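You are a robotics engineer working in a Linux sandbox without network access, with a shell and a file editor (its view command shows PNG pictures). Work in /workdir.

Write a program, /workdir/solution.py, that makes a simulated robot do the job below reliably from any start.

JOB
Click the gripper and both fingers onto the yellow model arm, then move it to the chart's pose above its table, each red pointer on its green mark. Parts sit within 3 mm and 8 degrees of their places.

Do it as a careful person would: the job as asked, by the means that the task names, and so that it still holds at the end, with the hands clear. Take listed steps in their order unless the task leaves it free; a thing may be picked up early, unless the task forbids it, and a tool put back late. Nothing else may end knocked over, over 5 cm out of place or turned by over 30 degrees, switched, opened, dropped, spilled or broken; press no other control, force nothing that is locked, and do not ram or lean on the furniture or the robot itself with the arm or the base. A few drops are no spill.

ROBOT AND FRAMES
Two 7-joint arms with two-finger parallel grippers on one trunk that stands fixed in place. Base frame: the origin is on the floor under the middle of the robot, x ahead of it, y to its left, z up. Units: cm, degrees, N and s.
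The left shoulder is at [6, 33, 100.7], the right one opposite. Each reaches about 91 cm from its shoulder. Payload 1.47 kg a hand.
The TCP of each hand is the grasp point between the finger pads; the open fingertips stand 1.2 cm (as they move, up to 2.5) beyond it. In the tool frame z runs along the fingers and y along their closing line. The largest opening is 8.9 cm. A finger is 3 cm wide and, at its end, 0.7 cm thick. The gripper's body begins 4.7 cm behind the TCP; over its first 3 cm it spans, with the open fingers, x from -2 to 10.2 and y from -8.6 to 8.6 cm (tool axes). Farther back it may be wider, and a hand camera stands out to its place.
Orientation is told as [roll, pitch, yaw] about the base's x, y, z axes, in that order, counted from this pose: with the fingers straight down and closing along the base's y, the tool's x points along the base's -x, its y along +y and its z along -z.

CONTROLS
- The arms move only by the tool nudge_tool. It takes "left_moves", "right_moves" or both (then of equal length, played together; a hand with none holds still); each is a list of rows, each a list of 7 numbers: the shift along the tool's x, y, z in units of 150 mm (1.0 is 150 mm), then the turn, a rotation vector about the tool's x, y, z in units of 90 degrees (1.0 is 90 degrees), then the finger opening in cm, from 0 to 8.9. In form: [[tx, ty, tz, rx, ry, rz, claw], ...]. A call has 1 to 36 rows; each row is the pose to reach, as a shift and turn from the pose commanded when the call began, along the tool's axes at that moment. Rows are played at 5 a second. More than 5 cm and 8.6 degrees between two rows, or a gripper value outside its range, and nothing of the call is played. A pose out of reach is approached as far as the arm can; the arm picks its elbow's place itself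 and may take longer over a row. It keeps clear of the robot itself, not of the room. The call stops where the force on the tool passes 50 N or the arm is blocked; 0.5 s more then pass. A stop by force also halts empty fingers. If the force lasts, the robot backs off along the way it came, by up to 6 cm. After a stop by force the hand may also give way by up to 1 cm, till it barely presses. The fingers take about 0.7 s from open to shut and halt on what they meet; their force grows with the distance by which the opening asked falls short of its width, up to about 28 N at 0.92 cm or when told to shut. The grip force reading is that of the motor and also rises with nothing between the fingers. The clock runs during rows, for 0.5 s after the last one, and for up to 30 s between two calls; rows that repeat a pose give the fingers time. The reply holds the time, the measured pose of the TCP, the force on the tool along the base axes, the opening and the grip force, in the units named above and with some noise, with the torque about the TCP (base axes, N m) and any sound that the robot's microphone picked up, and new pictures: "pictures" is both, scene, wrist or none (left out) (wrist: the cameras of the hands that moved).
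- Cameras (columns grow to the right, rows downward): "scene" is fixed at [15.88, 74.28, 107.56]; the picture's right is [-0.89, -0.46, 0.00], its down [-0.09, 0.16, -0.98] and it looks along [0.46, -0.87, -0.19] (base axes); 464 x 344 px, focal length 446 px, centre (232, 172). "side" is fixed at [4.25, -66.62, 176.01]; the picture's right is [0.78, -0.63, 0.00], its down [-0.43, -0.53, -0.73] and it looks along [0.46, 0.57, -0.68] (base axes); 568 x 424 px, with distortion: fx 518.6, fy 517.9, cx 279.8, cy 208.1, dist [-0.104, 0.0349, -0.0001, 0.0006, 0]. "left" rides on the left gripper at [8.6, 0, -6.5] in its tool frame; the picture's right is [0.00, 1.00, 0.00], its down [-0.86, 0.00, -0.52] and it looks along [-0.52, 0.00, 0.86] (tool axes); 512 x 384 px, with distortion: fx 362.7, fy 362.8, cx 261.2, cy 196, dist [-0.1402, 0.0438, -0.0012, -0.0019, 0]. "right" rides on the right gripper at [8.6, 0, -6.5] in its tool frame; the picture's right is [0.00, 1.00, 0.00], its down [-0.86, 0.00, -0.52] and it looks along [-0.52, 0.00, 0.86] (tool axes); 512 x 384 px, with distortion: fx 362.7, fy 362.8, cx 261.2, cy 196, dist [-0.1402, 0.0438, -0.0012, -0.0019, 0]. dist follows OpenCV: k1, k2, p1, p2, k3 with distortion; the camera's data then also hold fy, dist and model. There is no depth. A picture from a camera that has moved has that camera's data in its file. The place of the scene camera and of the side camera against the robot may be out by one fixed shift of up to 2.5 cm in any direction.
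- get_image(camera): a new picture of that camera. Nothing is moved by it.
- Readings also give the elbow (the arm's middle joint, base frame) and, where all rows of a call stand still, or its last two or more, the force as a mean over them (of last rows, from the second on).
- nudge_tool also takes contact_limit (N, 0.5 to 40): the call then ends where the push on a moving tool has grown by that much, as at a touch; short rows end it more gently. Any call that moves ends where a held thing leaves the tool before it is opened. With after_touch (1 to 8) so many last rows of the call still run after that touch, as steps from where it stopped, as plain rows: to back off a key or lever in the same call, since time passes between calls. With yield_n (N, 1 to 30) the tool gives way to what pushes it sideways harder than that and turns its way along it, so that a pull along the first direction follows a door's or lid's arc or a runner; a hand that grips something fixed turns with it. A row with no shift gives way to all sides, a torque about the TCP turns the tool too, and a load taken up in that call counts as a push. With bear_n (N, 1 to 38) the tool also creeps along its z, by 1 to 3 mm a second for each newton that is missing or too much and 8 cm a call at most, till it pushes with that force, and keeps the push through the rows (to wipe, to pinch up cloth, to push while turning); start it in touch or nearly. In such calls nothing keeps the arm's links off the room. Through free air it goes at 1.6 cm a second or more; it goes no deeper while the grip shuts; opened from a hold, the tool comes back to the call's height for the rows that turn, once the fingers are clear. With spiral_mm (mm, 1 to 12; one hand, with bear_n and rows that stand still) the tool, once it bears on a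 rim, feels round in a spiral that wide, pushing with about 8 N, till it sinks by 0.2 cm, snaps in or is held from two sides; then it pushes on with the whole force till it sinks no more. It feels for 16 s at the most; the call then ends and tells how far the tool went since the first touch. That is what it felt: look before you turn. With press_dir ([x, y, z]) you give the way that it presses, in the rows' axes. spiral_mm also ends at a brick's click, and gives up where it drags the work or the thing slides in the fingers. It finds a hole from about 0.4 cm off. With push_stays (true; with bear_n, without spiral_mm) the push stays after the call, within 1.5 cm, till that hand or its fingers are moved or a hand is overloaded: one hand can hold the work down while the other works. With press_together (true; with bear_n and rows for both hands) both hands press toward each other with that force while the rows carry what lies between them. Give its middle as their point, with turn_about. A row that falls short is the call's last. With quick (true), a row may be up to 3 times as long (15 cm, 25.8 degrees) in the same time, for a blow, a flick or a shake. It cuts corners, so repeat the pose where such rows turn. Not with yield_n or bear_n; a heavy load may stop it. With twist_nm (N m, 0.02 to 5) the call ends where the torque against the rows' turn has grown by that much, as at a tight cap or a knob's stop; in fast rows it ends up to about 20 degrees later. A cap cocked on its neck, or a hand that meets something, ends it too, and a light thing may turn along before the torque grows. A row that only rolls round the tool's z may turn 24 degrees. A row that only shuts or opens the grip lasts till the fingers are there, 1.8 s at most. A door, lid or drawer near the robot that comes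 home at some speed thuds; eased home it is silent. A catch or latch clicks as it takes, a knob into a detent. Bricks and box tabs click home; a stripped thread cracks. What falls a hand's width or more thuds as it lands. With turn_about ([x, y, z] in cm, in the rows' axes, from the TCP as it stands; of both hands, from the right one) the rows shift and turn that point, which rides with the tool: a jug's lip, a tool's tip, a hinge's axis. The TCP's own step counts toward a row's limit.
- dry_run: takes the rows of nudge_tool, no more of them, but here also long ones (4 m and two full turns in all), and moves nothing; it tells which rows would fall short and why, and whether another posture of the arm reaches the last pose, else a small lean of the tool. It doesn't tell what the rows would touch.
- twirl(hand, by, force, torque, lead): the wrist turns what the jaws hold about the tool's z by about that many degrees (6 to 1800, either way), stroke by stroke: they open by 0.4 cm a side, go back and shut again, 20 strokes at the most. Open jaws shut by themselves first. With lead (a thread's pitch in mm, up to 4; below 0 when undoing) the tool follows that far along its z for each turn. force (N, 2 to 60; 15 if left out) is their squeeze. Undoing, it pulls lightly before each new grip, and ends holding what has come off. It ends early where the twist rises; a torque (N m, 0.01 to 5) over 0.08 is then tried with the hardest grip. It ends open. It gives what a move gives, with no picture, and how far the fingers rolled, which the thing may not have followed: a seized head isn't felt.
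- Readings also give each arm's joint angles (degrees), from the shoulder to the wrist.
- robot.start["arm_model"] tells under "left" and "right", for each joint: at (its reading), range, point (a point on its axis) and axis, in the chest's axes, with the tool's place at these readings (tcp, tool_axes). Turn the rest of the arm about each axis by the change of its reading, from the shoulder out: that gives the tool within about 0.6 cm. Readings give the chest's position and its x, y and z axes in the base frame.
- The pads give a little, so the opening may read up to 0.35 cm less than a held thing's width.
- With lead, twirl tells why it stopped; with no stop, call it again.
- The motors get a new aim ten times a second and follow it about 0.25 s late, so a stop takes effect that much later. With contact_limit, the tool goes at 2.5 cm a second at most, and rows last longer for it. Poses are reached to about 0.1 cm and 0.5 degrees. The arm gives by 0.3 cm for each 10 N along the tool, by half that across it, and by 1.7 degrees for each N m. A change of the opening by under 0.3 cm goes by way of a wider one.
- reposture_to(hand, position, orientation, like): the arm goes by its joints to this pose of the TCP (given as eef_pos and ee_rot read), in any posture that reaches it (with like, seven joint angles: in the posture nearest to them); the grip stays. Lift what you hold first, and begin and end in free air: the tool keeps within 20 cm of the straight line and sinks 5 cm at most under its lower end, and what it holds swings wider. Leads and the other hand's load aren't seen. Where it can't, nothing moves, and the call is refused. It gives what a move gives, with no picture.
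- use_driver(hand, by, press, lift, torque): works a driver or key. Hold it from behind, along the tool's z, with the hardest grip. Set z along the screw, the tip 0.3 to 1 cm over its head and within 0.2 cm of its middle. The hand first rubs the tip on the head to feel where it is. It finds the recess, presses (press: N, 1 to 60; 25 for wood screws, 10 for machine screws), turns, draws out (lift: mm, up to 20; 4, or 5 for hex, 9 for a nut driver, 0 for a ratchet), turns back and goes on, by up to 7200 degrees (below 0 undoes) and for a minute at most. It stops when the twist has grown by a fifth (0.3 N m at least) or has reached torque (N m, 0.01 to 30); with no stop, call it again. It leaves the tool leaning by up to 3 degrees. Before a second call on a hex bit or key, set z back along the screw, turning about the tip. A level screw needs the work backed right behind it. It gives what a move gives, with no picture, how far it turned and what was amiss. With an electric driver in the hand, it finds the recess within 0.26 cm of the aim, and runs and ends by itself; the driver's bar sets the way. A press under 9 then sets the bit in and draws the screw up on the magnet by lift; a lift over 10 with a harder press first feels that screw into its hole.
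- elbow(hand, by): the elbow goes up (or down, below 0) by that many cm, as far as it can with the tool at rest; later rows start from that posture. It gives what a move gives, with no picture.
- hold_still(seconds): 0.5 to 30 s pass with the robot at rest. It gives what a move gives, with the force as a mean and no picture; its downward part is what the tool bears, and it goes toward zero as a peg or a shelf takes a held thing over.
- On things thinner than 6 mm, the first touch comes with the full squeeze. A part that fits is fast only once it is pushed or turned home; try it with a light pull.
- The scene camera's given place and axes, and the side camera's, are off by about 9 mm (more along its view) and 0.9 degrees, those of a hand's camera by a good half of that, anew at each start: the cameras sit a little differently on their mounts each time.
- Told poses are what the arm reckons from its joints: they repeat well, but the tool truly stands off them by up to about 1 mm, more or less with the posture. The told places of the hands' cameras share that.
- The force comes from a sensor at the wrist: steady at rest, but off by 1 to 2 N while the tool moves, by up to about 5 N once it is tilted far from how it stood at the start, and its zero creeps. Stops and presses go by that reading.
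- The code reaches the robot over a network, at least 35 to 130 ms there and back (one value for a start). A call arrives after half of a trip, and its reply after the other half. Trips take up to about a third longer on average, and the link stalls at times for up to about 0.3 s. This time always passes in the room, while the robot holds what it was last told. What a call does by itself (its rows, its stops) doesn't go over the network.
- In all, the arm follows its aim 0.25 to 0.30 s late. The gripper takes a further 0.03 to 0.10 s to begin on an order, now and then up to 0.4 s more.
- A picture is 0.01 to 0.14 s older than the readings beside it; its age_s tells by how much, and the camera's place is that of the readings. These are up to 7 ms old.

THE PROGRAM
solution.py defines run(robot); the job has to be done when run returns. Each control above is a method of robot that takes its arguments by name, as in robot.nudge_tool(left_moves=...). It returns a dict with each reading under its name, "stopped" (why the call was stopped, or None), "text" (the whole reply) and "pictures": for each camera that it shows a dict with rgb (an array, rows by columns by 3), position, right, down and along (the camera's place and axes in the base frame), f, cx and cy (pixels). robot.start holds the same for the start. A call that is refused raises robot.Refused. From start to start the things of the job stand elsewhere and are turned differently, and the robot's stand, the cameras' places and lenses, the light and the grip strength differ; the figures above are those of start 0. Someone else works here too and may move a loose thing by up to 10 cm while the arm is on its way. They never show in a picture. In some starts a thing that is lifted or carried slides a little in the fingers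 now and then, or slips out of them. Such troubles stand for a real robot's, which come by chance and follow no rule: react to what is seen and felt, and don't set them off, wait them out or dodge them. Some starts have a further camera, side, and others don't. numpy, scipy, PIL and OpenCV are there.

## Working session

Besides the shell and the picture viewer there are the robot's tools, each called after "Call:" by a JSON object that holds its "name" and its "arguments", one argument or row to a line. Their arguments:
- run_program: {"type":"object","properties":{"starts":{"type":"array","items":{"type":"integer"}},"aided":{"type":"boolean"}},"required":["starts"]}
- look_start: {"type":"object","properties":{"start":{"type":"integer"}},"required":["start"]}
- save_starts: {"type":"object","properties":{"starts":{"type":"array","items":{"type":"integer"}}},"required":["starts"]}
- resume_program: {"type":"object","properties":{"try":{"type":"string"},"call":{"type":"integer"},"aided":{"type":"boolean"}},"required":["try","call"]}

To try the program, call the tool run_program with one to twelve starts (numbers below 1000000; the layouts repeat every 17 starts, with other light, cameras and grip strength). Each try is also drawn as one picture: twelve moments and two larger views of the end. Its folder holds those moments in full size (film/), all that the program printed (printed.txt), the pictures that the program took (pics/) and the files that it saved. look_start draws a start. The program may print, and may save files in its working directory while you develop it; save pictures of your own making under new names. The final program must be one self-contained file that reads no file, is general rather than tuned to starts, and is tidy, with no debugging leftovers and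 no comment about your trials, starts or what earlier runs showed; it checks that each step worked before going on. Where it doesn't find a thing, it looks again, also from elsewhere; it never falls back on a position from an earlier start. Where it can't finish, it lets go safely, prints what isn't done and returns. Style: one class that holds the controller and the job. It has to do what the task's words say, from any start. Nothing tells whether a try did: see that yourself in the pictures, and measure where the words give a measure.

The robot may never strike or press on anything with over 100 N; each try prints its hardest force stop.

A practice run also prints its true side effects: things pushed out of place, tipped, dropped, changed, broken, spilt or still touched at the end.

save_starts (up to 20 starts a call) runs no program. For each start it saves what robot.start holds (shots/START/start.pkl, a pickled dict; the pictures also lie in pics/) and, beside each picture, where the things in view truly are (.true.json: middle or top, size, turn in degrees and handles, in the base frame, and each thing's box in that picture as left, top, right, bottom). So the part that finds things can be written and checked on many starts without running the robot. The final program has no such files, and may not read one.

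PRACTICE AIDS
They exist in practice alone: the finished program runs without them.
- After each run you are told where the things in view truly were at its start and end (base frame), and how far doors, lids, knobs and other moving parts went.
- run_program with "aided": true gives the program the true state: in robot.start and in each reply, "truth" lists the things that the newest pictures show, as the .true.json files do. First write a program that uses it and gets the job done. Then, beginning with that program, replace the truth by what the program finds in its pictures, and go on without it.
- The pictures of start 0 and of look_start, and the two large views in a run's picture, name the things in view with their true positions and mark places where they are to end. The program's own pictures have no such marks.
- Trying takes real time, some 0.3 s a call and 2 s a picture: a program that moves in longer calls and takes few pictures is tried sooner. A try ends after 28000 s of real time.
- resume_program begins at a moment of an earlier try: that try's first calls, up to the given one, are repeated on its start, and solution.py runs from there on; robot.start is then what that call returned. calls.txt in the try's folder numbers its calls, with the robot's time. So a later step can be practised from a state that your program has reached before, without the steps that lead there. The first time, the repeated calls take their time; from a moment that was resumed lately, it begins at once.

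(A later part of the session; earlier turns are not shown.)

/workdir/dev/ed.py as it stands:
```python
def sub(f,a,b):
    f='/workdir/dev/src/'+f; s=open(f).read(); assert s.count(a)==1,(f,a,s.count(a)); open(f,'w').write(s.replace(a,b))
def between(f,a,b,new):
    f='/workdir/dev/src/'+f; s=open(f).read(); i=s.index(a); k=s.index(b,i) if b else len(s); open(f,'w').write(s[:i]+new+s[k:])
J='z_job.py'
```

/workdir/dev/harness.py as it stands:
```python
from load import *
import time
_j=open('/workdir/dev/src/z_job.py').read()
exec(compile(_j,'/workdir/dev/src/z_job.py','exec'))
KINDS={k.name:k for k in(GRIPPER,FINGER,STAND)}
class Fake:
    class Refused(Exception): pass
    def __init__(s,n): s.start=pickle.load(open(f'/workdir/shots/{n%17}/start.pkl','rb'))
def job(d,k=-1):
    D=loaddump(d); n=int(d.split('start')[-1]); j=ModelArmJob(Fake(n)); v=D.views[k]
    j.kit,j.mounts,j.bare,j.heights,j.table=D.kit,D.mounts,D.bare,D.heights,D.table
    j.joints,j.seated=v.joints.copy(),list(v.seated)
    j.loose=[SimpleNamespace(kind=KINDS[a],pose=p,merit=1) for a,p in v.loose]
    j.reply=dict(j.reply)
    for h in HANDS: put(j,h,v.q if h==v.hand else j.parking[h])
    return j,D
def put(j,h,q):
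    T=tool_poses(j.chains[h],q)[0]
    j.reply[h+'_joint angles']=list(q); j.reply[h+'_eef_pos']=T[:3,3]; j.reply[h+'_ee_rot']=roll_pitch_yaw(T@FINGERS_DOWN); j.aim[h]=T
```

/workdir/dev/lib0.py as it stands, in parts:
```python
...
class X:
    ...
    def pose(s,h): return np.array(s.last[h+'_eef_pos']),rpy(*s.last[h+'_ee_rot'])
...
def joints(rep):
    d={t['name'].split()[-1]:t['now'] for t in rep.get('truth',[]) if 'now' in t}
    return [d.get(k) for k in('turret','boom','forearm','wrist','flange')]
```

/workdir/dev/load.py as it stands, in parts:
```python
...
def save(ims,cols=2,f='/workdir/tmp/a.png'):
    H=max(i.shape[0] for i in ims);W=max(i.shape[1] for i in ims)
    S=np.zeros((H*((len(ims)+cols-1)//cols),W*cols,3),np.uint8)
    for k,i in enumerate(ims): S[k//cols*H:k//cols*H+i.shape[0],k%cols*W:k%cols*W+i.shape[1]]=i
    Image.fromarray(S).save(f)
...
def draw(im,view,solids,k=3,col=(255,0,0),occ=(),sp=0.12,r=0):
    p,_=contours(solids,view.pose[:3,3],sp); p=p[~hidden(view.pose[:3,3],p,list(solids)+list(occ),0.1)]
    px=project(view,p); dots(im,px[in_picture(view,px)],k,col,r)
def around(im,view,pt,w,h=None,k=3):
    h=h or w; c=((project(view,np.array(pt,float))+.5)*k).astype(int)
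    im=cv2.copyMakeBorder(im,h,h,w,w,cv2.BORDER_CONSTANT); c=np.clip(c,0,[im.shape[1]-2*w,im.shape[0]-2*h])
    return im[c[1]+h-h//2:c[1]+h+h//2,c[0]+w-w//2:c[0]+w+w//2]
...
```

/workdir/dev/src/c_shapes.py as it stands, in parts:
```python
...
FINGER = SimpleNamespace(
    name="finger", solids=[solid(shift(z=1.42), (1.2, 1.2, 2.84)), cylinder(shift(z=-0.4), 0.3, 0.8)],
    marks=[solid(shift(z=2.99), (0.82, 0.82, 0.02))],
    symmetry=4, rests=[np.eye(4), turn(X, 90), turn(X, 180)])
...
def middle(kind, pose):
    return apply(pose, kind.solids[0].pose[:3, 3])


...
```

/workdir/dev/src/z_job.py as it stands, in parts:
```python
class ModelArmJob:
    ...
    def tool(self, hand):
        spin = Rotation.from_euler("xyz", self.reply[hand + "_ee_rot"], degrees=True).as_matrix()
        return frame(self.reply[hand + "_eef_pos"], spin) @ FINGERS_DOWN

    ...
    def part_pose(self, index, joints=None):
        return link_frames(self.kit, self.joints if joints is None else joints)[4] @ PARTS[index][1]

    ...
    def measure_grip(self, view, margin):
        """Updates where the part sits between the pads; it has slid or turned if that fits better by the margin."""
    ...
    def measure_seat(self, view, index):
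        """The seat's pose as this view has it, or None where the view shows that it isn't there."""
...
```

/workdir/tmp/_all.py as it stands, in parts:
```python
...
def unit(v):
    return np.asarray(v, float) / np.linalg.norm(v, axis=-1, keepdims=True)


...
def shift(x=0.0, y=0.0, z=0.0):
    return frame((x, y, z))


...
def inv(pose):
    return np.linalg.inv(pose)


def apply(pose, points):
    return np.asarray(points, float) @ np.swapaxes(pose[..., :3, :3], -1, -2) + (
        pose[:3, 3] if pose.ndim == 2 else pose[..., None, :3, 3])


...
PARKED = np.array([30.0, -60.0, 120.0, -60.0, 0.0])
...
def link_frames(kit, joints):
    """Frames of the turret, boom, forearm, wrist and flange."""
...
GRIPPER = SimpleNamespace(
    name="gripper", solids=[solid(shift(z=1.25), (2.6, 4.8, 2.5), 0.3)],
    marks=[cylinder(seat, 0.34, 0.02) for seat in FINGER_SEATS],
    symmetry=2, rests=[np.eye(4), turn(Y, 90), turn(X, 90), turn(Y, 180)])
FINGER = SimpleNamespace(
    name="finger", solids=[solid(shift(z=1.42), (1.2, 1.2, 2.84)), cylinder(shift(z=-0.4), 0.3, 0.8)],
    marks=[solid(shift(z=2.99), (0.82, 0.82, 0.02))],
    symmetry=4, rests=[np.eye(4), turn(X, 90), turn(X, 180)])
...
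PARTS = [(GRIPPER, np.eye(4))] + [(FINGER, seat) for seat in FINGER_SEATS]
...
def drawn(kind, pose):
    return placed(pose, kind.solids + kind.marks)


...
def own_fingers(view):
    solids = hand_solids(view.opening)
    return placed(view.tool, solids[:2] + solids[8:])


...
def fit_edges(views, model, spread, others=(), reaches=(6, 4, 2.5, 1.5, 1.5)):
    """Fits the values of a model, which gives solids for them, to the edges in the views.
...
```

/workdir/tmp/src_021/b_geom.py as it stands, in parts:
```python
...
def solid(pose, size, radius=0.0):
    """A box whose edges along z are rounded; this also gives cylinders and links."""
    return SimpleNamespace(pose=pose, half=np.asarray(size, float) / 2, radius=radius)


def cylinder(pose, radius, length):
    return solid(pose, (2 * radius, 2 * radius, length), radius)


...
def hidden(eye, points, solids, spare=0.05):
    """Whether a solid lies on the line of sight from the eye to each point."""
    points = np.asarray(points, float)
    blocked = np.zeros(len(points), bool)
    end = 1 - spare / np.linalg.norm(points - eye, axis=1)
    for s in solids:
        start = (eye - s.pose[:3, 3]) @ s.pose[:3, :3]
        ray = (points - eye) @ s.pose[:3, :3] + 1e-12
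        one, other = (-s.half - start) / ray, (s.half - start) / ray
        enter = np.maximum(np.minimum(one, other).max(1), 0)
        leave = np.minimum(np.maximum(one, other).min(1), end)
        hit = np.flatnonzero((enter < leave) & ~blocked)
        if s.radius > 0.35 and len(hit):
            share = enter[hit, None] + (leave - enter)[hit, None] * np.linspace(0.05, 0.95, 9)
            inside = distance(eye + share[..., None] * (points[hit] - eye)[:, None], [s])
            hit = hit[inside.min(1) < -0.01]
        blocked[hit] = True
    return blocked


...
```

```bash
cd /workdir; sed 's/array//g; s/ tilt [0-9]*\/[0-9]*//g; s/parts block[^|]*|//' runs/023_start4/log.txt | grep -v "^search_near\|^take_stock" | cut -c1-200 | head -60
```

```text
survey [6-50 v10 cpu 4] (([46.36, 10.19, 74.95]), 10)
parts_seen [57-57 v12 cpu 0] ([False, False, False], ([0.07, 0.02, 0.01]))
inspect [50-57 v12 cpu 1] (([ 30.  , -60.15, 120.01, -59.58,   0.01]), [30.0, -60.0, 120.0, -60.0, 0.0], ([-60.  ,  89.52, -59.48, 148.42,  89.54]))
read_goal [50-57 v12 cpu 1] [-30.  30.  60.  90.  90.]
pick [57-67 v14 cpu 0] (True, 'left', 'total 1.2 lean 15 open 4.8', ([0.83]), 2.61)
TEST DROP gripper [  4.36 -20.98  24.1 ]
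   [69 nudge_tool] ['heard: thud']
recover [70-84 v17 cpu 2] 
put_down [70-84 v17 cpu 2] 
seat [67-84 v17 cpu 2] [False, False, False]
parts_seen [91-91 v19 cpu 0] ([False, False, False], ([0.07, 0.02, 0.02]))
inspect [84-91 v19 cpu 3] (([ 29.92, -60.15, 120.11, -59.83,   1.73]), [30.0, -60.0, 120.0, -60.0, 0.0], ([-60.52,  89.  , -60.  , 149.  ,  92.33]))
pick [91-101 v21 cpu 0] (True, 'left', 'total 1.6 lean 0 open 7.0', ([0.72]), 4.8)
measure_grip [105-105 v22 cpu 0] (([-0.18]), ([-0.05,  0.05, -0.  ]), 'err [ 0.1   0.02 -0.13]')
measure_seat [105-105 v22 cpu 0] (0, (([ 0.03,  0.07,  0.  ,  0.07, -0.11]), ([0.55])))
   [107 nudge_tool] ['heard: snap']
parts_seen [111-111 v23 cpu 0] ([True, False, False], ([0.79, 0.08, 0.07]))
seat [101-111 v23 cpu 1] [True, False, False]
pick [111-124 v25 cpu 0] (True, 'left', 'total 1.7 lean 15 open 3.4', ([0.59]), 1.21)
TEST DROP finger [-1.65 -4.38 33.29]
   [127 nudge_tool] ['heard: thud']
recover [128-148 v28 cpu 1] 
put_down [128-148 v28 cpu 1] 
seat [124-148 v28 cpu 2] [True, False, False]
parts_seen [155-155 v30 cpu 0] ([True, False, False], ([0.78, 0.04, 0.06]))
inspect [148-155 v30 cpu 3] (([ 29.89, -60.11, 119.96, -59.53,   2.31]), [30.0, -60.0, 120.0, -59.9, 0.2], ([-60.  ,  89.  , -60.52, 149.  ,  88.23]))
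pick [155-169 v32 cpu 0] (True, 'left', 'total 2.2 lean 15 open 3.4', ([0.5]), 1.21)
TEST DROP finger [-0.85 -1.03 35.47]
recover [173-192 v35 cpu 1] 
put_down [173-192 v35 cpu 1] 
seat [169-192 v35 cpu 2] [True, False, False]
find_again [192-237 v45 cpu 3] 
pick [237-248 v47 cpu 0] (True, 'left', 'total 2.3 lean 0 open 3.4', ([0.73]), 1.21)
measure_grip [253-253 v48 cpu 0] (([0.48]), ([-0.02,  0.07,  0.  ]), 'err [-0.06  0.04 -0.08]')
measure_seat [253-253 v48 cpu 0] (1, (([ 0.04, -0.02, -0.02,  0.05, -0.85]), ([0.71])))
   [254 nudge_tool] ["stopped in row 2 (left hand): the force on the tool changed by as much as was asked; the commanded pose now lies on the row's line"]
   [255 nudge_tool] ["stopped in row 5 (left hand): the force on the tool changed by as much as was asked; the commanded pose now lies on the row's line"]
measure_grip [258-258 v49 cpu 0] (([2.07]), ([-0.07, -0.01,  0.01]), 'err [-0.07  0.04 -0.03]')
measure_seat [258-258 v49 cpu 0] (1, (([ 0.13,  0.07, -0.  , -0.35, -4.19]), ([0.87])))
   [259 nudge_tool] ["stopped in row 3 (left hand): the force on the tool changed by as much as was asked; the commanded pose now lies on the row's line"]
   [260 nudge_tool] ["stopped in row 5 (left hand): the force on the tool changed by as much as was asked; the commanded pose now lies on the row's line"]
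measure_grip [263-263 v50 cpu 0] (([-2.39]), ([ 0.09, -0.  ,  0.01]), 'err [-0.02  0.04 -0.13]')
measure_seat [263-263 v50 cpu 0] (1, (([ 0.11,  0.05, -0.01, -0.4 , -5.14]), ([0.9])))
   [264 nudge_tool] ["stopped in row 2 (left hand): the force on the tool changed by as much as was asked; the commanded pose now lies on the row's line"]
   [265 nudge_tool] ["stopped in row 6 (left hand): the force on the tool changed by as much as was asked; the commanded pose now lies on the row's line"]
measure_grip [268-268 v51 cpu 0] (([0.13]), ([-0.02,  0.  , -0.01]), 'err [-0.02  0.   -0.13]')
measure_seat [268-268 v51 cpu 0] (1, (([ 0.08,  0.01, -0.01, -0.48, -2.59]), ([0.85])))
   [269 nudge_tool] ["stopped in row 3 (left hand): the force on the tool changed by as much as was asked; the commanded pose now lies on the row's line"]
   [270 nudge_tool] ["stopped in row 5 (left hand): the force on the tool changed by as much as was asked; the commanded pose now lies on the row's line"]
measure_grip [273-273 v52 cpu 0] (([0.06]), ([0.02, 0.03, 0.03]), 'err [-0.08  0.06 -0.09]')
measure_seat [273-273 v52 cpu 0] (1, (([ 0.08,  0.01, -0.02, -0.85, -2.63]), ([0.77])))
   [274 nudge_tool] ["stopped in row 3 (left hand): the force on the tool changed by as much as was asked; the commanded pose now lies on the row's line"]
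   [275 nudge_tool] ["stopped in row 6 (left hand): the force on the tool changed by as much as was asked; the commanded pose now lies on the row's line"]
measure_grip [278-278 v53 cpu 0] (([0.01]), ([-0.03, -0.02, -0.04]), 'err [-0.08  0.08 -0.11]')
measure_seat [278-278 v53 cpu 0] (1, (([ 0.07,  0.07, -0.02, -0.07, -1.57]), ([0.88])))
   [280 nudge_tool] ["stopped in row 10 (left hand): the force on the tool changed by as much as was asked; the commanded pose now lies on the row's lin"]
measure_grip [283-283 v54 cpu 1] (([-0.08]), ([0.02, 0.02, 0.02]), 'err [-0.05  0.07 -0.15]')
measure_seat [283-283 v54 cpu 0] (1, (([ 0.07,  0.08, -0.02, -0.26, -1.13]), ([0.62])))
   [285 nudge_tool] ["stopped in row 6 (left hand): the force on the tool changed by as much as was asked; the commanded pose now lies on the row's line"]
measure_grip [288-288 v55 cpu 0] (([0.02]), ([-0.  , -0.02, -0.  ]), 'err [-0.06  0.   -0.09]')
```

```bash
cd /workdir; f(){ sed 's/array//g; s/parts block[^|]*|//; s/the force on the tool.*/force/' $1 | grep -v "^search_near\|^put_down\|^recover\|^parts_seen\|^measure_seat" | cut -c1-190; }; f runs/023_start10/log.txt | sed -n 4,75p
```

```text
read_goal [65-72 v12 cpu 1] [-30.  30.  60.  90.  90.]
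pick [72-89 v14 cpu 0] (True, 'right', 'total 3.3 lean 15 open 7.0', ([0.91]), 4.8)
TEST DROP gripper [  5.82 -15.69  18.2 ]
   [91 nudge_tool] ['heard: thud']
take_stock [107-107 v17 cpu 1]  finger [1.97 8.21] z1.0 m1.27 err [-0.09 -0.06 -0.15] tilt 0/0 | finger [-9.11 -4.45] z1.0 m1.19 err [-0.06 -0.02 -0.16] tilt 0/0 | gripper [  6.55 -25.63] z0
seat [89-107 v17 cpu 2] [False, False, False]
inspect [107-115 v19 cpu 2] (([ 30.67, -60.01, 120.03, -59.86,   0.16]), [30.0, -60.0, 120.0, -60.0, 0.0], ([-60.52,  91.  , -58.43, 150.  ,  86.5 ]))
pick [115-126 v21 cpu 0] (True, 'right', 'total 1.1 lean 0 open 4.7', ([0.97]), 2.48)
   [128 nudge_tool] ["stopped in row 27 (right hand): force
take_stock [144-144 v24 cpu 1]  finger [1.97 8.21] z1.0 m1.27 err [-0.09 -0.06 -0.15] tilt 0/0 | finger [-9.11 -4.45] z1.0 m1.19 err [-0.06 -0.02 -0.16] tilt 0/0 | gripper [-21.02  -6.84] z0
shift_part [115-144 v24 cpu 3] 
pick [144-159 v26 cpu 0] (True, 'left', 'total 1.8 lean 0 open 7.0', ([0.88]), 4.8)
TEST DROP gripper [-14.44   0.79  15.01]
   [161 nudge_tool] ['heard: thud']
take_stock [178-178 v29 cpu 1]  finger [1.97 8.21] z1.0 m1.27 err [-0.09 -0.06 -0.15] tilt 0/0 | finger [-9.11 -4.45] z1.0 m1.19 err [-1.66  1.08  1.14] tilt 90/0 | gripper [-6.96 -2.87] z-1
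seat [159-178 v29 cpu 2] [False, False, False]
inspect [178-184 v31 cpu 2] (([ 29.26, -60.5 , 120.01, -59.7 ,   0.66]), [30.0, -60.0, 120.0, -60.0, 0.0], ([-61.  ,  85.  , -64.  , 149.48,  90.33]))
pick [184-197 v33 cpu 0] (True, 'left', 'total 3.9 lean 30 open 7.0', ([0.97]), 4.8)
   [200 nudge_tool] ["stopped in row 27 (left hand): force
forget_moved [217-217 v36 cpu 0] [([52.24,  5.68, 75.64])]
take_stock [217-217 v36 cpu 1]  finger [1.97 8.21] z1.0 m1.27 err [-0.09 -0.06 -0.15] tilt 0/0 | gripper [-20.16 -14.04] z-1.0 m1.83 err [-0.12 -0.02 -0.18] tilt 180/180 | finger [-8.41 -4.9
shift_part [184-217 v36 cpu 10] 
pick [217-232 v38 cpu 0] (True, 'right', 'total 2.5 lean 45 open 4.8', ([0.87]), 2.6)
   [236 nudge_tool] ["stopped in row 27 (right hand): force
take_stock [252-252 v41 cpu 1]  finger [1.97 8.21] z1.0 m1.27 err [-0.09 -0.06 -0.15] tilt 0/0 | finger [-8.41 -4.91] z0.0 m1.49 err [-0.06 -0.01 -0.17] tilt 90/90 | gripper [-19.13 -14.95] 
shift_part [217-252 v41 cpu 3] 
pick [252-267 v43 cpu 0] (True, 'left', 'total 2.3 lean 15 open 4.8', ([0.96]), 2.6)
measure_grip [272-272 v44 cpu 0] (([0.07]), ([ 0.1 , -0.03, -0.02]), 'err [ 0.05 -0.11 -0.05] tilt 0/0')
   [274 nudge_tool] ['heard: snap']
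seat [267-278 v45 cpu 1] [True, False, False]
pick [278-290 v47 cpu 0] (True, 'left', 'total 2.5 lean 30 open 3.4', ([0.78]), 1.2)
measure_grip [295-295 v48 cpu 0] (([-0.16]), ([0.02, 0.02, 0.04]), 'err [ 0.1  -0.06 -0.08] tilt 0/0')
   [297 nudge_tool] ['heard: snap']
seat [290-301 v49 cpu 1] [True, True, False]
pick [301-314 v51 cpu 0] (True, 'right', 'total 2.1 lean 15 open 3.4', ([0.45]), 1.2)
   [316 nudge_tool] ["stopped in row 27 (right hand): force
take_stock [332-332 v54 cpu 0]  finger [-21.07  -5.06] z0.0 m1.57 err [-0.14 -0.11 -0.15] tilt 90/90
shift_part [301-332 v54 cpu 3] 
pick [332-350 v56 cpu 1] (True, 'left', 'total 4.2 lean 0 open 3.4', ([0.75]), 1.2)
TEST DROP finger [-2.2  -2.92 38.03]
   [353 nudge_tool] ['heard: thud']
take_stock [374-374 v59 cpu 0]  finger [  2.56 -15.31] z0.0 m1.35 err [-0.11 -0.05 -0.14] tilt 90/90
seat [350-374 v59 cpu 2] [True, True, False]
inspect [374-382 v61 cpu 3] (([ 29.13, -60.57, 119.99, -59.59,   1.48]), [30.0, -60.0, 120.0, -60.3, 0.0], ([-60.48,  85.  , -63.65, 149.48,  88.23]))
pick [382-393 v63 cpu 0] (True, 'left', 'total 3.9 lean 0 open 3.4', ([0.7]), 1.2)
measure_grip [399-399 v64 cpu 0] (([0.29]), ([0.01, 0.04, 0.02]), 'err [ 0.08 -0.08  0.02] tilt 0/0')
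   [401 nudge_tool] ["stopped in row 9 (left hand): force
measure_grip [404-404 v65 cpu 0] (([1.43]), ([-0.1 ,  0.01,  0.05]), 'err [ 0.09 -0.18  0.11] tilt 1/1')
   [406 nudge_tool] ["stopped in row 8 (left hand): force
measure_grip [409-409 v66 cpu 0] (([-1.29]), ([ 0.09,  0.  , -0.07]), 'err [ 0.1  -0.06  0.01] tilt 2/2')
   [411 nudge_tool] ["stopped in row 8 (left hand): force
measure_grip [414-414 v67 cpu 0] (([-0.04]), ([ 0.02, -0.03,  0.02]), 'err [ 0.08 -0.13 -0.01] tilt 1/1')
   [416 nudge_tool] ["stopped in row 8 (left hand): force
measure_grip [419-419 v68 cpu 0] (([0.08]), ([-0.01,  0.03, -0.02]), 'err [ 0.08 -0.08 -0.05] tilt 1/1')
   [421 nudge_tool] ["stopped in row 8 (left hand): force
measure_grip [424-424 v69 cpu 0] (([-0.08]), ([ 0.  , -0.02,  0.01]), 'err [ 0.05 -0.04 -0.01] tilt 1/1')
   [426 nudge_tool] ["stopped in row 9 (left hand): force
measure_grip [429-429 v70 cpu 0] (([-0.05]), ([-0.  , -0.01, -0.  ]), 'err [ 0.08 -0.08  0.01] tilt 1/1')
   [431 nudge_tool] ["stopped in row 9 (left hand): force
measure_grip [434-434 v71 cpu 0] (([-0.02]), ([ 0.01, -0.01,  0.01]), 'err [ 0.13 -0.11  0.01] tilt 0/0')
   [436 nudge_tool] ["stopped in row 10 (left hand): force
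measure_grip [439-439 v72 cpu 0] (([0.05]), ([ 0.02, -0.02, -0.  ]), 'err [ 0.06 -0.07  0.02] tilt 1/1')
   [441 nudge_tool] ["stopped in row 8 (left hand): force
measure_grip [444-444 v73 cpu 0] (([-0.02]), ([-0.03, -0.01, -0.01]), 'err [ 0.01 -0.14  0.01] tilt 0/0')
   [446 nudge_tool] ["stopped in row 8 (left hand): force
measure_grip [449-449 v74 cpu 0] (([0.06]), ([-0.  ,  0.05, -0.01]), 'err [ 0.04 -0.07 -0.  ] tilt 0/0')
   [451 nudge_tool] ["stopped in row 9 (left hand): force
measure_grip [454-454 v75 cpu 0] (([-0.03]), ([ 0.01, -0.03,  0.  ]), 'err [ 0.07 -0.09 -0.04] tilt 1/1')
   [456 nudge_tool] ['heard: snap', "stopped in row 15 (left hand): force
seat [393-460 v76 cpu 5] [True, True, True]
   [468 nudge_tool] ['heard: click, click, click']
turn_joints [460-470 v76 cpu 1] (True, 4, ([ 29.13, -60.57, 119.99, -59.59,  90.  ]), [30.0, -60.0, 119.9, -60.5, 89.2])
```

```bash
cd /workdir; f(){ sed 's/array//g; s/parts block[^|]*|//; s/the force on the tool.*/force/' $1 | grep -v "^search_near\|^put_down\|^recover\|^parts_seen\|^measure_seat" | cut -c1-190; }; f runs/023_start7/log.txt | sed -n 4,36p; echo; f runs/023_start3/log.txt | sed -n 4,44p
```

```text
read_goal [48-55 v11 cpu 1] [-30.  30.  60.  90.  90.]
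pick [55-65 v13 cpu 0] (True, 'left', 'total 1.1 lean 15 open 4.8', ([0.93]), 2.6)
measure_grip [69-69 v14 cpu 0] (([0.05]), ([ 0.01, -0.08,  0.01]), 'err [ 0.04 -0.03 -0.07] tilt 0/0')
   [71 nudge_tool] ['heard: snap']
seat [65-75 v15 cpu 1] [True, False, False]
pick [75-89 v17 cpu 0] (True, 'right', 'total 2.0 lean 0 open 3.4', ([0.52]), 1.2)
measure_grip [94-94 v18 cpu 0] (([-0.41]), ([-0.05,  0.2 , -0.01]), 'err [-0.25 -0.07 -0.07] tilt 2/0')
   [96 nudge_tool] ['heard: snap']
seat [89-100 v19 cpu 1] [True, True, False]
pick [100-112 v21 cpu 0] (True, 'right', 'total 2.5 lean 15 open 3.4', ([0.76]), 1.2)
TEST DROP finger [-4.8  -4.08 33.2 ]
   [115 nudge_tool] ['heard: thud']
take_stock [135-135 v24 cpu 1]  finger [-4.64 -4.41] z1.0 m1.50 err [-0.06 -0.01 -0.14] tilt 0/0
seat [112-135 v24 cpu 2] [True, True, False]
inspect [135-141 v26 cpu 3] (([ 30.44, -60.22, 120.21, -59.43,  -0.25]), [30.0, -60.0, 120.0, -59.6, 0.1], ([-60.  ,  92.48, -59.57, 149.43,  86.4 ]))
pick [141-154 v28 cpu 0] (True, 'left', 'total 2.7 lean 30 open 3.4', ([0.9]), 1.2)
   [156 nudge_tool] ["stopped in row 28 (left hand): force
take_stock [173-173 v31 cpu 0]  finger [-19.96  -5.93] z1.0 m1.32 err [-0.07 -0.03 -0.09] tilt 0/0
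shift_part [141-173 v31 cpu 6] 
pick [173-185 v33 cpu 0] (True, 'right', 'total 2.9 lean 0 open 3.4', ([0.62]), 1.2)
TEST DROP finger [-2.35  0.44 31.95]
TEST DROP finger [-2.94  1.88 34.43]
   [192 nudge_tool] ['heard: thud, thud']
take_stock [210-210 v36 cpu 0] parts block [-8.7  14.83] z1.0 m1.64 err [-0.01  0.03 -0.1 ] tilt 0/0
seat [185-210 v36 cpu 2] [True, True, False]
inspect [210-218 v38 cpu 2] (([ 29.3 , -60.34, 119.92, -59.66,   1.51]), [29.9, -60.0, 120.0, -60.0, 0.0], ([-59.48,  87.  , -63.83, 148.92,  89.02]))
take_stock [259-259 v48 cpu 2]  finger [-18.74   0.21] z0.0 m1.71 err [-0.01  0.02 -0.07] tilt 90/90
find_again [218-259 v48 cpu 4] 
pick [259-269 v50 cpu 0] (True, 'left', 'total 3.5 lean 0 open 3.4', ([0.71]), 1.2)
measure_grip [274-274 v51 cpu 0] (([0.24]), ([ 0.  ,  0.09, -0.01]), 'err [ 0.06 -0.04 -0.07] tilt 0/0')
   [276 nudge_tool] ['heard: snap']
seat [269-280 v52 cpu 1] [True, True, True]
   [290 nudge_tool] ['heard: click, click']

read_goal [50-58 v11 cpu 1] [-30.  30.  60.  90.  90.]
pick [58-68 v13 cpu 0] (True, 'left', 'total 1.0 lean 0 open 4.8', ([0.95]), 2.61)
TEST DROP gripper [-0.07 -3.45 31.19]
   [70 nudge_tool] ['heard: thud']
take_stock [93-93 v16 cpu 1]  finger [-2.4 -7.3] z1.0 m1.32 err [-0.13  0.09 -0.08] tilt 0/0 | finger [-16.51 -20.93] z1.0 m1.19 err [-0.03  0.16  0.06] tilt 0/0
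seat [68-93 v16 cpu 2] [False, False, False]
inspect [93-105 v18 cpu 2] (([ 29.77, -59.73, 119.74, -60.17,   0.13]), [30.0, -60.0, 120.0, -60.0, -0.0], ([-58.43,  88.57, -61.91, 150.52,  96.07]))
take_stock [151-151 v28 cpu 4]  finger [-2.4 -7.3] z1.0 m1.32 err [-0.13  0.09 -0.08] tilt 0/0 | finger [-16.51 -20.93] z1.0 m1.19 err [-0.03  0.16  0.06] tilt 0/0 | gripper [  7.46 -29.17] 
find_again [105-151 v28 cpu 6] 
pick [151-162 v30 cpu 0] (True, 'left', 'total 1.2 lean 15 open 4.7', ([0.98]), 2.49)
   [164 nudge_tool] ["stopped in row 27 (left hand): force
take_stock [177-177 v33 cpu 2]  finger [-2.4 -7.3] z1.0 m1.32 err [-0.13  0.09 -0.08] tilt 0/0 | finger [-16.51 -20.93] z1.0 m1.19 err [-0.03  0.16  0.06] tilt 0/0 | gripper [-20.85 -13.26] 
shift_part [151-177 v33 cpu 4] 
pick [177-190 v35 cpu 0] (True, 'right', 'total 2.0 lean 15 open 7.0', ([0.89]), 4.81)
TEST DROP gripper [ -6.49 -12.73  19.66]
   [192 nudge_tool] ['heard: thud']
take_stock [207-207 v38 cpu 1]  finger [-2.4 -7.3] z1.0 m1.32 err [-0.13  0.09 -0.08] tilt 0/0 | finger [-16.51 -20.93] z1.0 m1.19 err [-0.03  0.16  0.06] tilt 0/0 | gripper [ -7.13 -10.8 ] 
seat [190-207 v38 cpu 2] [False, False, False]
inspect [207-215 v40 cpu 2] (([ 30.04, -60.73, 120.43, -59.58,   0.57]), [30.0, -60.0, 120.0, -60.0, -0.0], ([-62.52,  91.07, -63.6 , 150.09,  88.5 ]))
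pick [215-230 v42 cpu 0] (True, 'left', 'total 0.9 lean 0 open 4.8', ([0.91]), 2.61)
   [233 nudge_tool] ["stopped in row 28 (left hand): force
take_stock [246-246 v45 cpu 1]  finger [-2.4 -7.3] z1.0 m1.32 err [-0.13  0.09 -0.08] tilt 0/0 | finger [-16.51 -20.93] z1.0 m1.19 err [-0.03  0.16  0.06] tilt 0/0 | gripper [-20.01 -14.06] 
shift_part [215-246 v45 cpu 5] 
pick [246-257 v47 cpu 0] (True, 'left', 'total 2.2 lean 45 open 4.8', ([0.94]), 2.61)
   [263 nudge_tool] ["stopped in row 27 (left hand): force
take_stock [278-278 v50 cpu 1]  finger [-2.4 -7.3] z1.0 m1.32 err [-0.13  0.09 -0.08] tilt 0/0 | finger [-16.51 -20.93] z1.0 m1.19 err [-0.03  0.16  0.06] tilt 0/0 | gripper [-19.99   3.03] 
shift_part [246-278 v50 cpu 3] 
pick [278-288 v52 cpu 0] (True, 'left', 'total 1.8 lean 15 open 4.8', ([0.88]), 2.61)
measure_grip [293-293 v53 cpu 0] (([0.01]), ([ 0.07,  0.1 , -0.01]), 'err [0.08 0.13 0.08] tilt 0/0')
   [295 nudge_tool] ['heard: snap']
seat [288-299 v54 cpu 0] [True, False, False]
   [313 nudge_tool] ['stopped in row 8 (left hand): the held thing left the tool; the commanded pose is now the measured one']
pick [299-313 v56 cpu 0] (True, 'left', 'total 2.2 lean 15 open 3.4', ([0.72]), 1.19)
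take_stock [331-331 v59 cpu 1]  finger [-16.51 -20.93] z1.0 m1.19 err [-0.03  0.16  0.06] tilt 0/0 | finger [-2.57 -7.7 ] z1.0 m1.34 err [ 0.01 -0.01 -0.01] tilt 0/0
seat [313-331 v59 cpu 1] [True, False, False]
pick [331-341 v61 cpu 0] (True, 'left', 'total 2.2 lean 30 open 3.4', ([0.63]), 1.19)
measure_grip [346-346 v62 cpu 0] (([0.39]), ([0.01, 0.11, 0.02]), 'err [-0.04 -0.12 -0.09] tilt 1/1')
   [348 nudge_tool] ['heard: snap']
seat [341-352 v63 cpu 1] [True, True, False]
pick [352-362 v65 cpu 0] (True, 'left', 'total 2.3 lean 0 open 3.4', ([0.79]), 1.19)
TEST DROP finger [ -8.11 -15.18  20.72]
```

```bash
cd /workdir/dev; cat > t14.py <<'E'
from harness import *
PP={0:(66.4,5.2),1:(46.4,20.2),2:(66.4,-4.8),9:(66.4,-4.8),3:(56.4,20.2),4:(46.4,10.2),5:(61.4,0.2),6:(56.4,5.2),7:(56.4,-4.8),12:(56.4,-4.8),8:(66.4,10.2),10:(61.4,10.2),16:(61.4,10.2),11:(66.4,-9.8),13:(56.4,0.2),14:(56.4,0.2),15:(61.4,5.2)}
def truej(v):
    d={t['name'].split()[-1]:t['now'] for t in v.truth or [] if 'now' in t}
    return np.array([d.get(k,p) for k,p in zip(('turret','boom','forearm','wrist','flange'),PARKED)])
def cases(pat):
    for d in sorted(sum((glob.glob('/workdir/runs/'+p) for p in pat.split()),[])):
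        if d.endswith('021_start19') or d.endswith('023_start4'): continue
        j,D=job(d); K=shift(*PP[int(d.split('start')[-1])%17],75)
        for k,v in enumerate(D.views):
            if not v.held or (k and D.views[k-1].held): continue
            j.seated=list(v.seated); j.loose=[]; j.joints=v.joints.copy()
            j.held=SimpleNamespace(kind=KINDS[v.held[0]],grip=v.held[1],taken=v.held[1],hand=v.hand)
            c=apply(v.tool@v.held[1],[0,0,0])
            idx=0 if v.held[0]=='gripper' else min((1,2),key=lambda i:np.linalg.norm(j.part_pose(i)[:2,3]-c[:2]))
            yield d,k,j,D,v,idx,link_frames(K,truej(v))[4]@PARTS[idx][1],K
if __name__=='__main__':
  R=[]
  for d,k,j,D,v,idx,T,K in cases('02[0-3]_*'):
    prior=j.part_pose(idx); s=j.measure_seat(v,idx)
    if s is None: print(d[-11:],k,'none'); continue
    al=unit(np.cross(Z,v.tool[:3,1])); al*=np.sign(al@(v.pose[:3,3]-T[:3,3])); A=np.array([al,v.tool[:3,1],Z])
    e0,e1=A@(prior-T)[:3,3],A@(s-T)[:3,3]; R.append(np.r_[e0,e1])
    if np.abs(e1[:2]).max()>0.17: print(d[-11:],k,idx,v.hand,'prior',e0,'fit',e1,'kit',(D.kit-K)[:3,3])
  R=np.array(R); print(len(R),R.mean(0),R.std(0))
E
python3 t14.py; grep -A1 "^measure_grip" /workdir/runs/023_start10/log.txt | grep measure_seat | sed -n 3,6p
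```

```text
023_start10 64 2 left prior [ 0.09 -0.1  -0.14] fit [ 0.22 -0.05 -0.15] kit [-0.06 -0.07 -0.14]
101 [-0.01 -0.01 -0.03 -0.03 -0.   -0.04] [0.07 0.05 0.05 0.07 0.06 0.06]
measure_seat [399-399 v64 cpu 0] (2, (array([-0.05,  0.01, -0.01, -0.25,  0.29]), array([0.43])))
measure_seat [404-404 v65 cpu 0] (2, (array([-0.04,  0.01, -0.02, -0.22,  0.14]), array([0.43])))
measure_seat [409-409 v66 cpu 0] (2, (array([-0.04,  0.02, -0.05, -0.42,  0.57]), array([0.36])))
measure_seat [414-414 v67 cpu 0] (2, (array([-0.04,  0.01, -0.04, -0.35,  0.23]), array([0.41])))
```

```bash
cd /workdir/dev; cat > t11.py <<'E'
from t14 import *
ims=[]
for d,k,j,D,v,idx,T,K in cases('023_start10'):
    if k not in(64,48): continue
    s=j.measure_seat(v,idx); occ=own_fingers(v)+drawn(FINGER,v.tool@j.held.grip)
    for p in (None,s,T):
        im=big(v,4)
        if p is not None:
            draw(im,v,drawn(GRIPPER,p@inv(PARTS[idx][1])),4,occ=occ,r=1); draw(im,v,drawn(FINGER,v.tool@j.held.grip),4,col=(0,255,0),occ=own_fingers(v),r=1)
        ims.append(around(im,v,T[:3,3],620,700,4))
save(ims,3)
E
python3 t11.py
```

```text
(no output)
```

View /workdir/tmp/a.png

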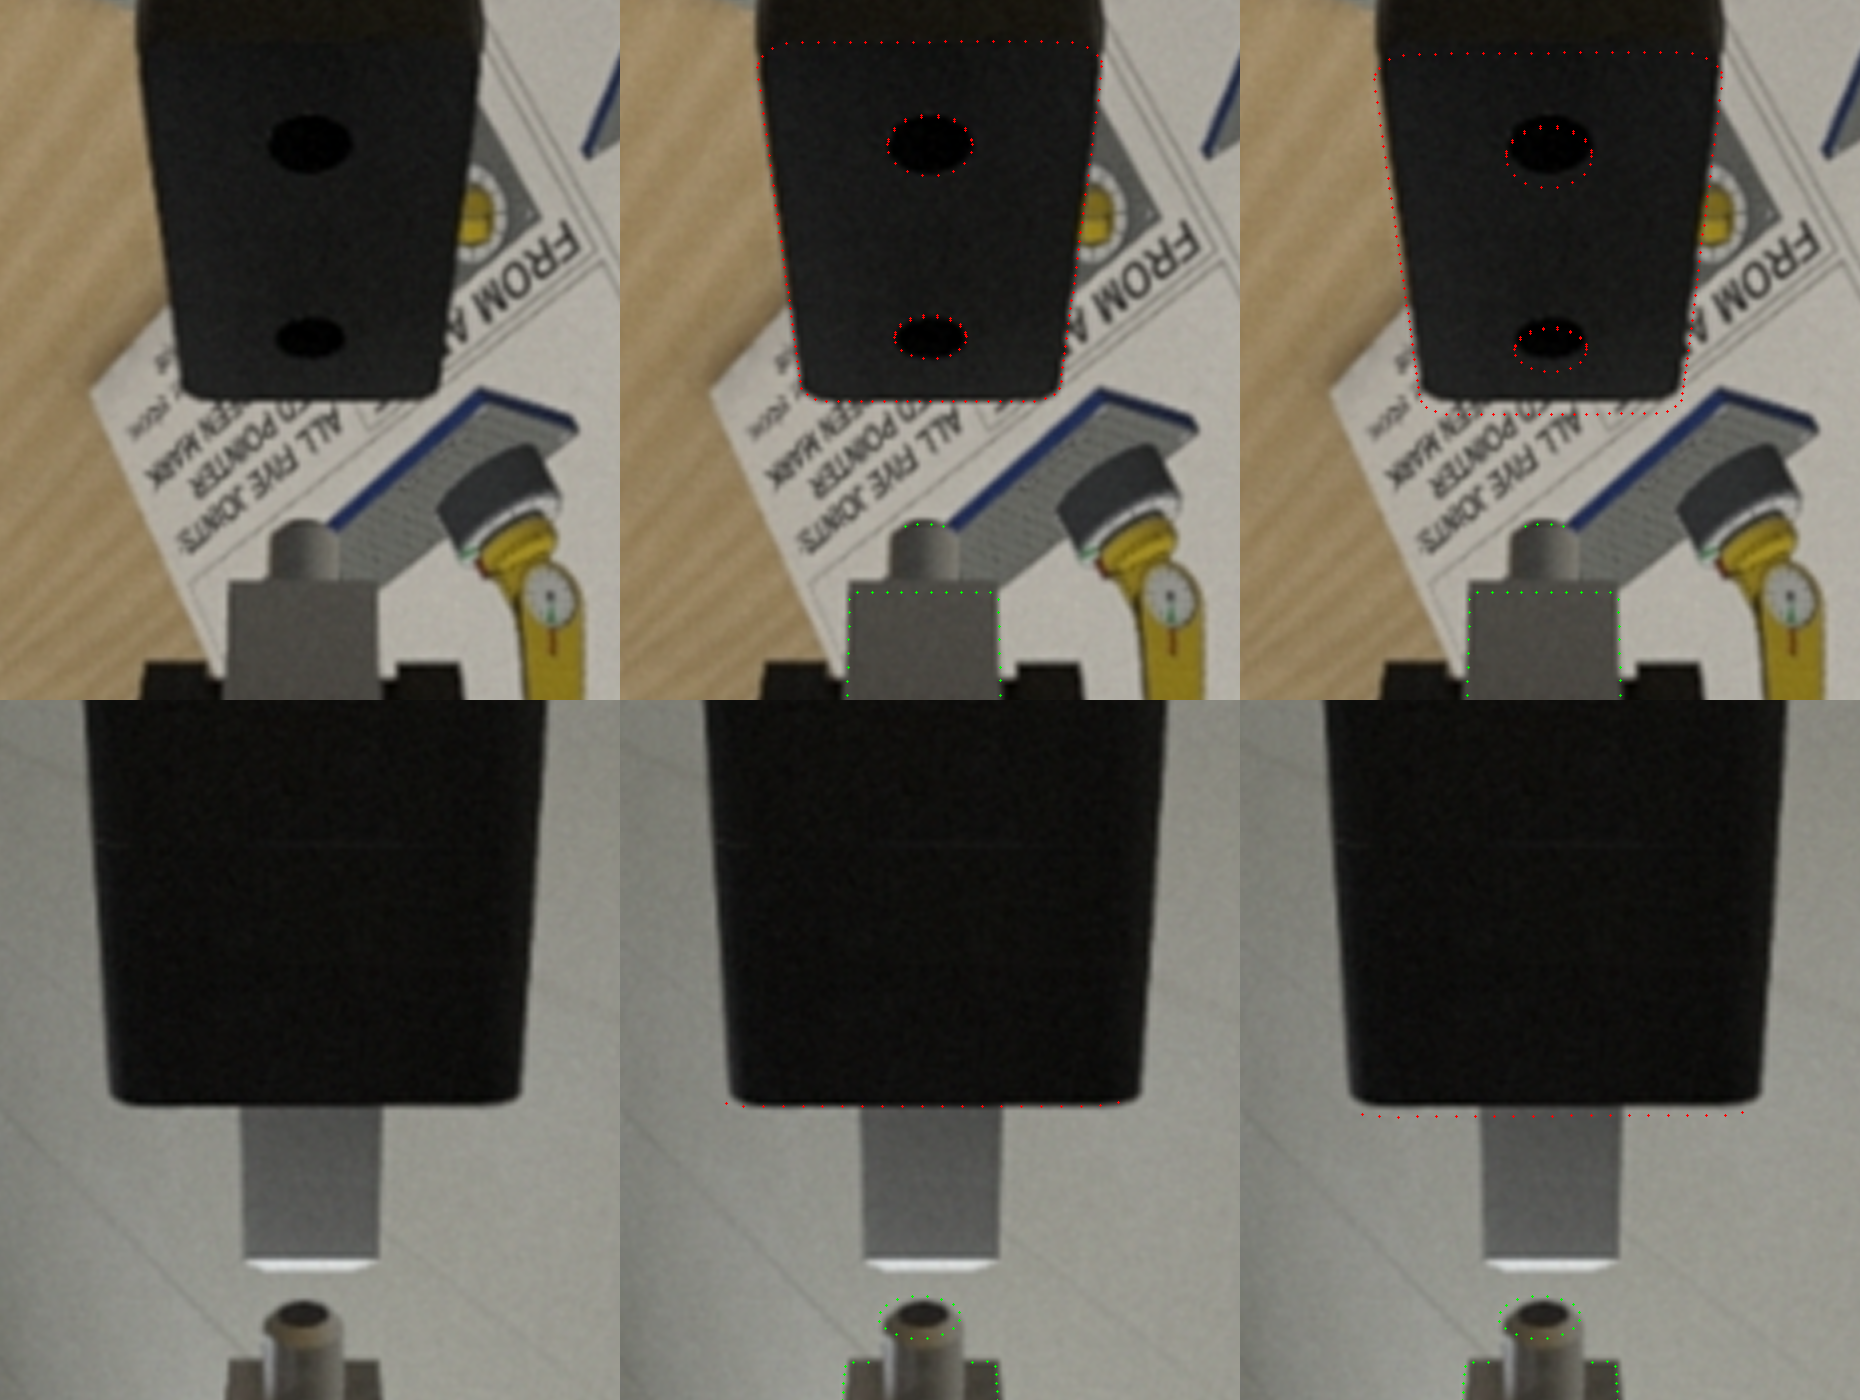

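```bash
cd /workdir/dev; cat > t15.py <<'E'
from t14 import *
R=[];t0=time.time()
for d,k,j,D,v,idx,T,K in cases('02[0-3]_*'):
    kind=j.held.kind; g0=j.held.grip
    j.measure_grip(v,0.2); sh=fit_edges([v],lambda x:drawn(kind,v.tool@shift(*x)@j.held.grip),(0.01,)*3,(),(1.5,))[1][0]
    s=j.measure_seat(v,idx)
    if s is None: print(d[-11:],k,'none'); continue
    al=unit(np.cross(Z,v.tool[:3,1])); al*=np.sign(al@(v.pose[:3,3]-T[:3,3])); A=np.array([al,v.tool[:3,1],Z])
    pose=v.tool@j.held.grip; c=apply(pose,[0,0,1.1]) if kind is FINGER else middle(kind,pose)
    t=min([t for t in v.truth if t['name'].endswith(kind.name)],key=lambda t:np.linalg.norm(c-t['centre']))
    eg=A@(c-t['centre']); es=A@(s-T)[:3,3]
    if np.abs(eg).max()>1: continue
    R.append(np.r_[idx>0,es,eg,es-eg,sh])
    if np.abs(es-eg)[:2].max()>0.2: print(d[-11:],k,idx,es,eg)
R=np.array(R)
for f in(0,1):
    r=R[R[:,0]==f][:,1:]; print(len(r),'mean',r.mean(0),'\n   std ',r.std(0))
print(time.time()-t0)
E
python3 t15.py; cp -r src /workdir/tmp/src_023; python3 - <<'E'
from ed import *
sub('b_geom.py','s.radius > 0.35 and','s.radius > 0.25 and')
E
python3 t15.py;  python3 - <<'E'
from ed import *
sub('c_shapes.py','''cylinder(shift(z=-0.4), 0.3, 0.8)],
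    marks=[solid(shift(z=2.99), (0.82, 0.82, 0.02))],''','''cylinder(shift(z=-0.34), 0.29, 0.68)],
    marks=[solid(shift(z=2.99), (0.82, 0.82, 0.02)), cylinder(shift(z=-0.79), 0.18, 0.02)],''')
E
python3 t15.py
```

```text
021_start22 22 2 [-0.12  0.   -0.18] [0.09 0.09 0.04]
023_start10 64 2 [ 0.22 -0.05 -0.15] [-0.11  0.02  0.02]
34 mean [-0.04 -0.02 -0.03 -0.03 -0.01 -0.05 -0.01 -0.01  0.02  0.74] 
   std  [0.05 0.07 0.05 0.06 0.06 0.07 0.05 0.04 0.06 0.1 ]
67 mean [-0.02  0.   -0.04 -0.01  0.03 -0.02 -0.02 -0.02 -0.02  0.67] 
   std  [0.07 0.06 0.06 0.07 0.08 0.08 0.07 0.05 0.07 0.11]
40.76348805427551
021_start22 22 2 [-0.12  0.   -0.18] [0.08 0.09 0.04]
023_start10 64 2 [ 0.26 -0.03 -0.17] [-0.11  0.02  0.02]
34 mean [-0.03 -0.02 -0.03 -0.03 -0.01 -0.05 -0.   -0.01  0.02  0.76] 
   std  [0.05 0.07 0.05 0.06 0.06 0.08 0.05 0.03 0.06 0.08]
67 mean [-0.03  0.   -0.04 -0.01  0.02 -0.02 -0.02 -0.02 -0.03  0.65] 
   std  [0.08 0.06 0.06 0.07 0.08 0.08 0.07 0.05 0.07 0.11]
42.7037250995636
021_start22 22 2 [-0.12  0.   -0.18] [0.09 0.08 0.04]
023_start10 64 2 [ 0.26 -0.03 -0.17] [-0.1   0.02  0.02]
34 mean [-0.03 -0.02 -0.03 -0.03 -0.01 -0.05 -0.   -0.01  0.02  0.76] 
   std  [0.05 0.07 0.05 0.06 0.06 0.08 0.05 0.03 0.06 0.08]
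67 mean [-0.03  0.   -0.04 -0.    0.02 -0.02 -0.02 -0.02 -0.02  0.7 ] 
   std  [0.08 0.06 0.06 0.07 0.07 0.08 0.07 0.05 0.07 0.09]
44.10464143753052
```

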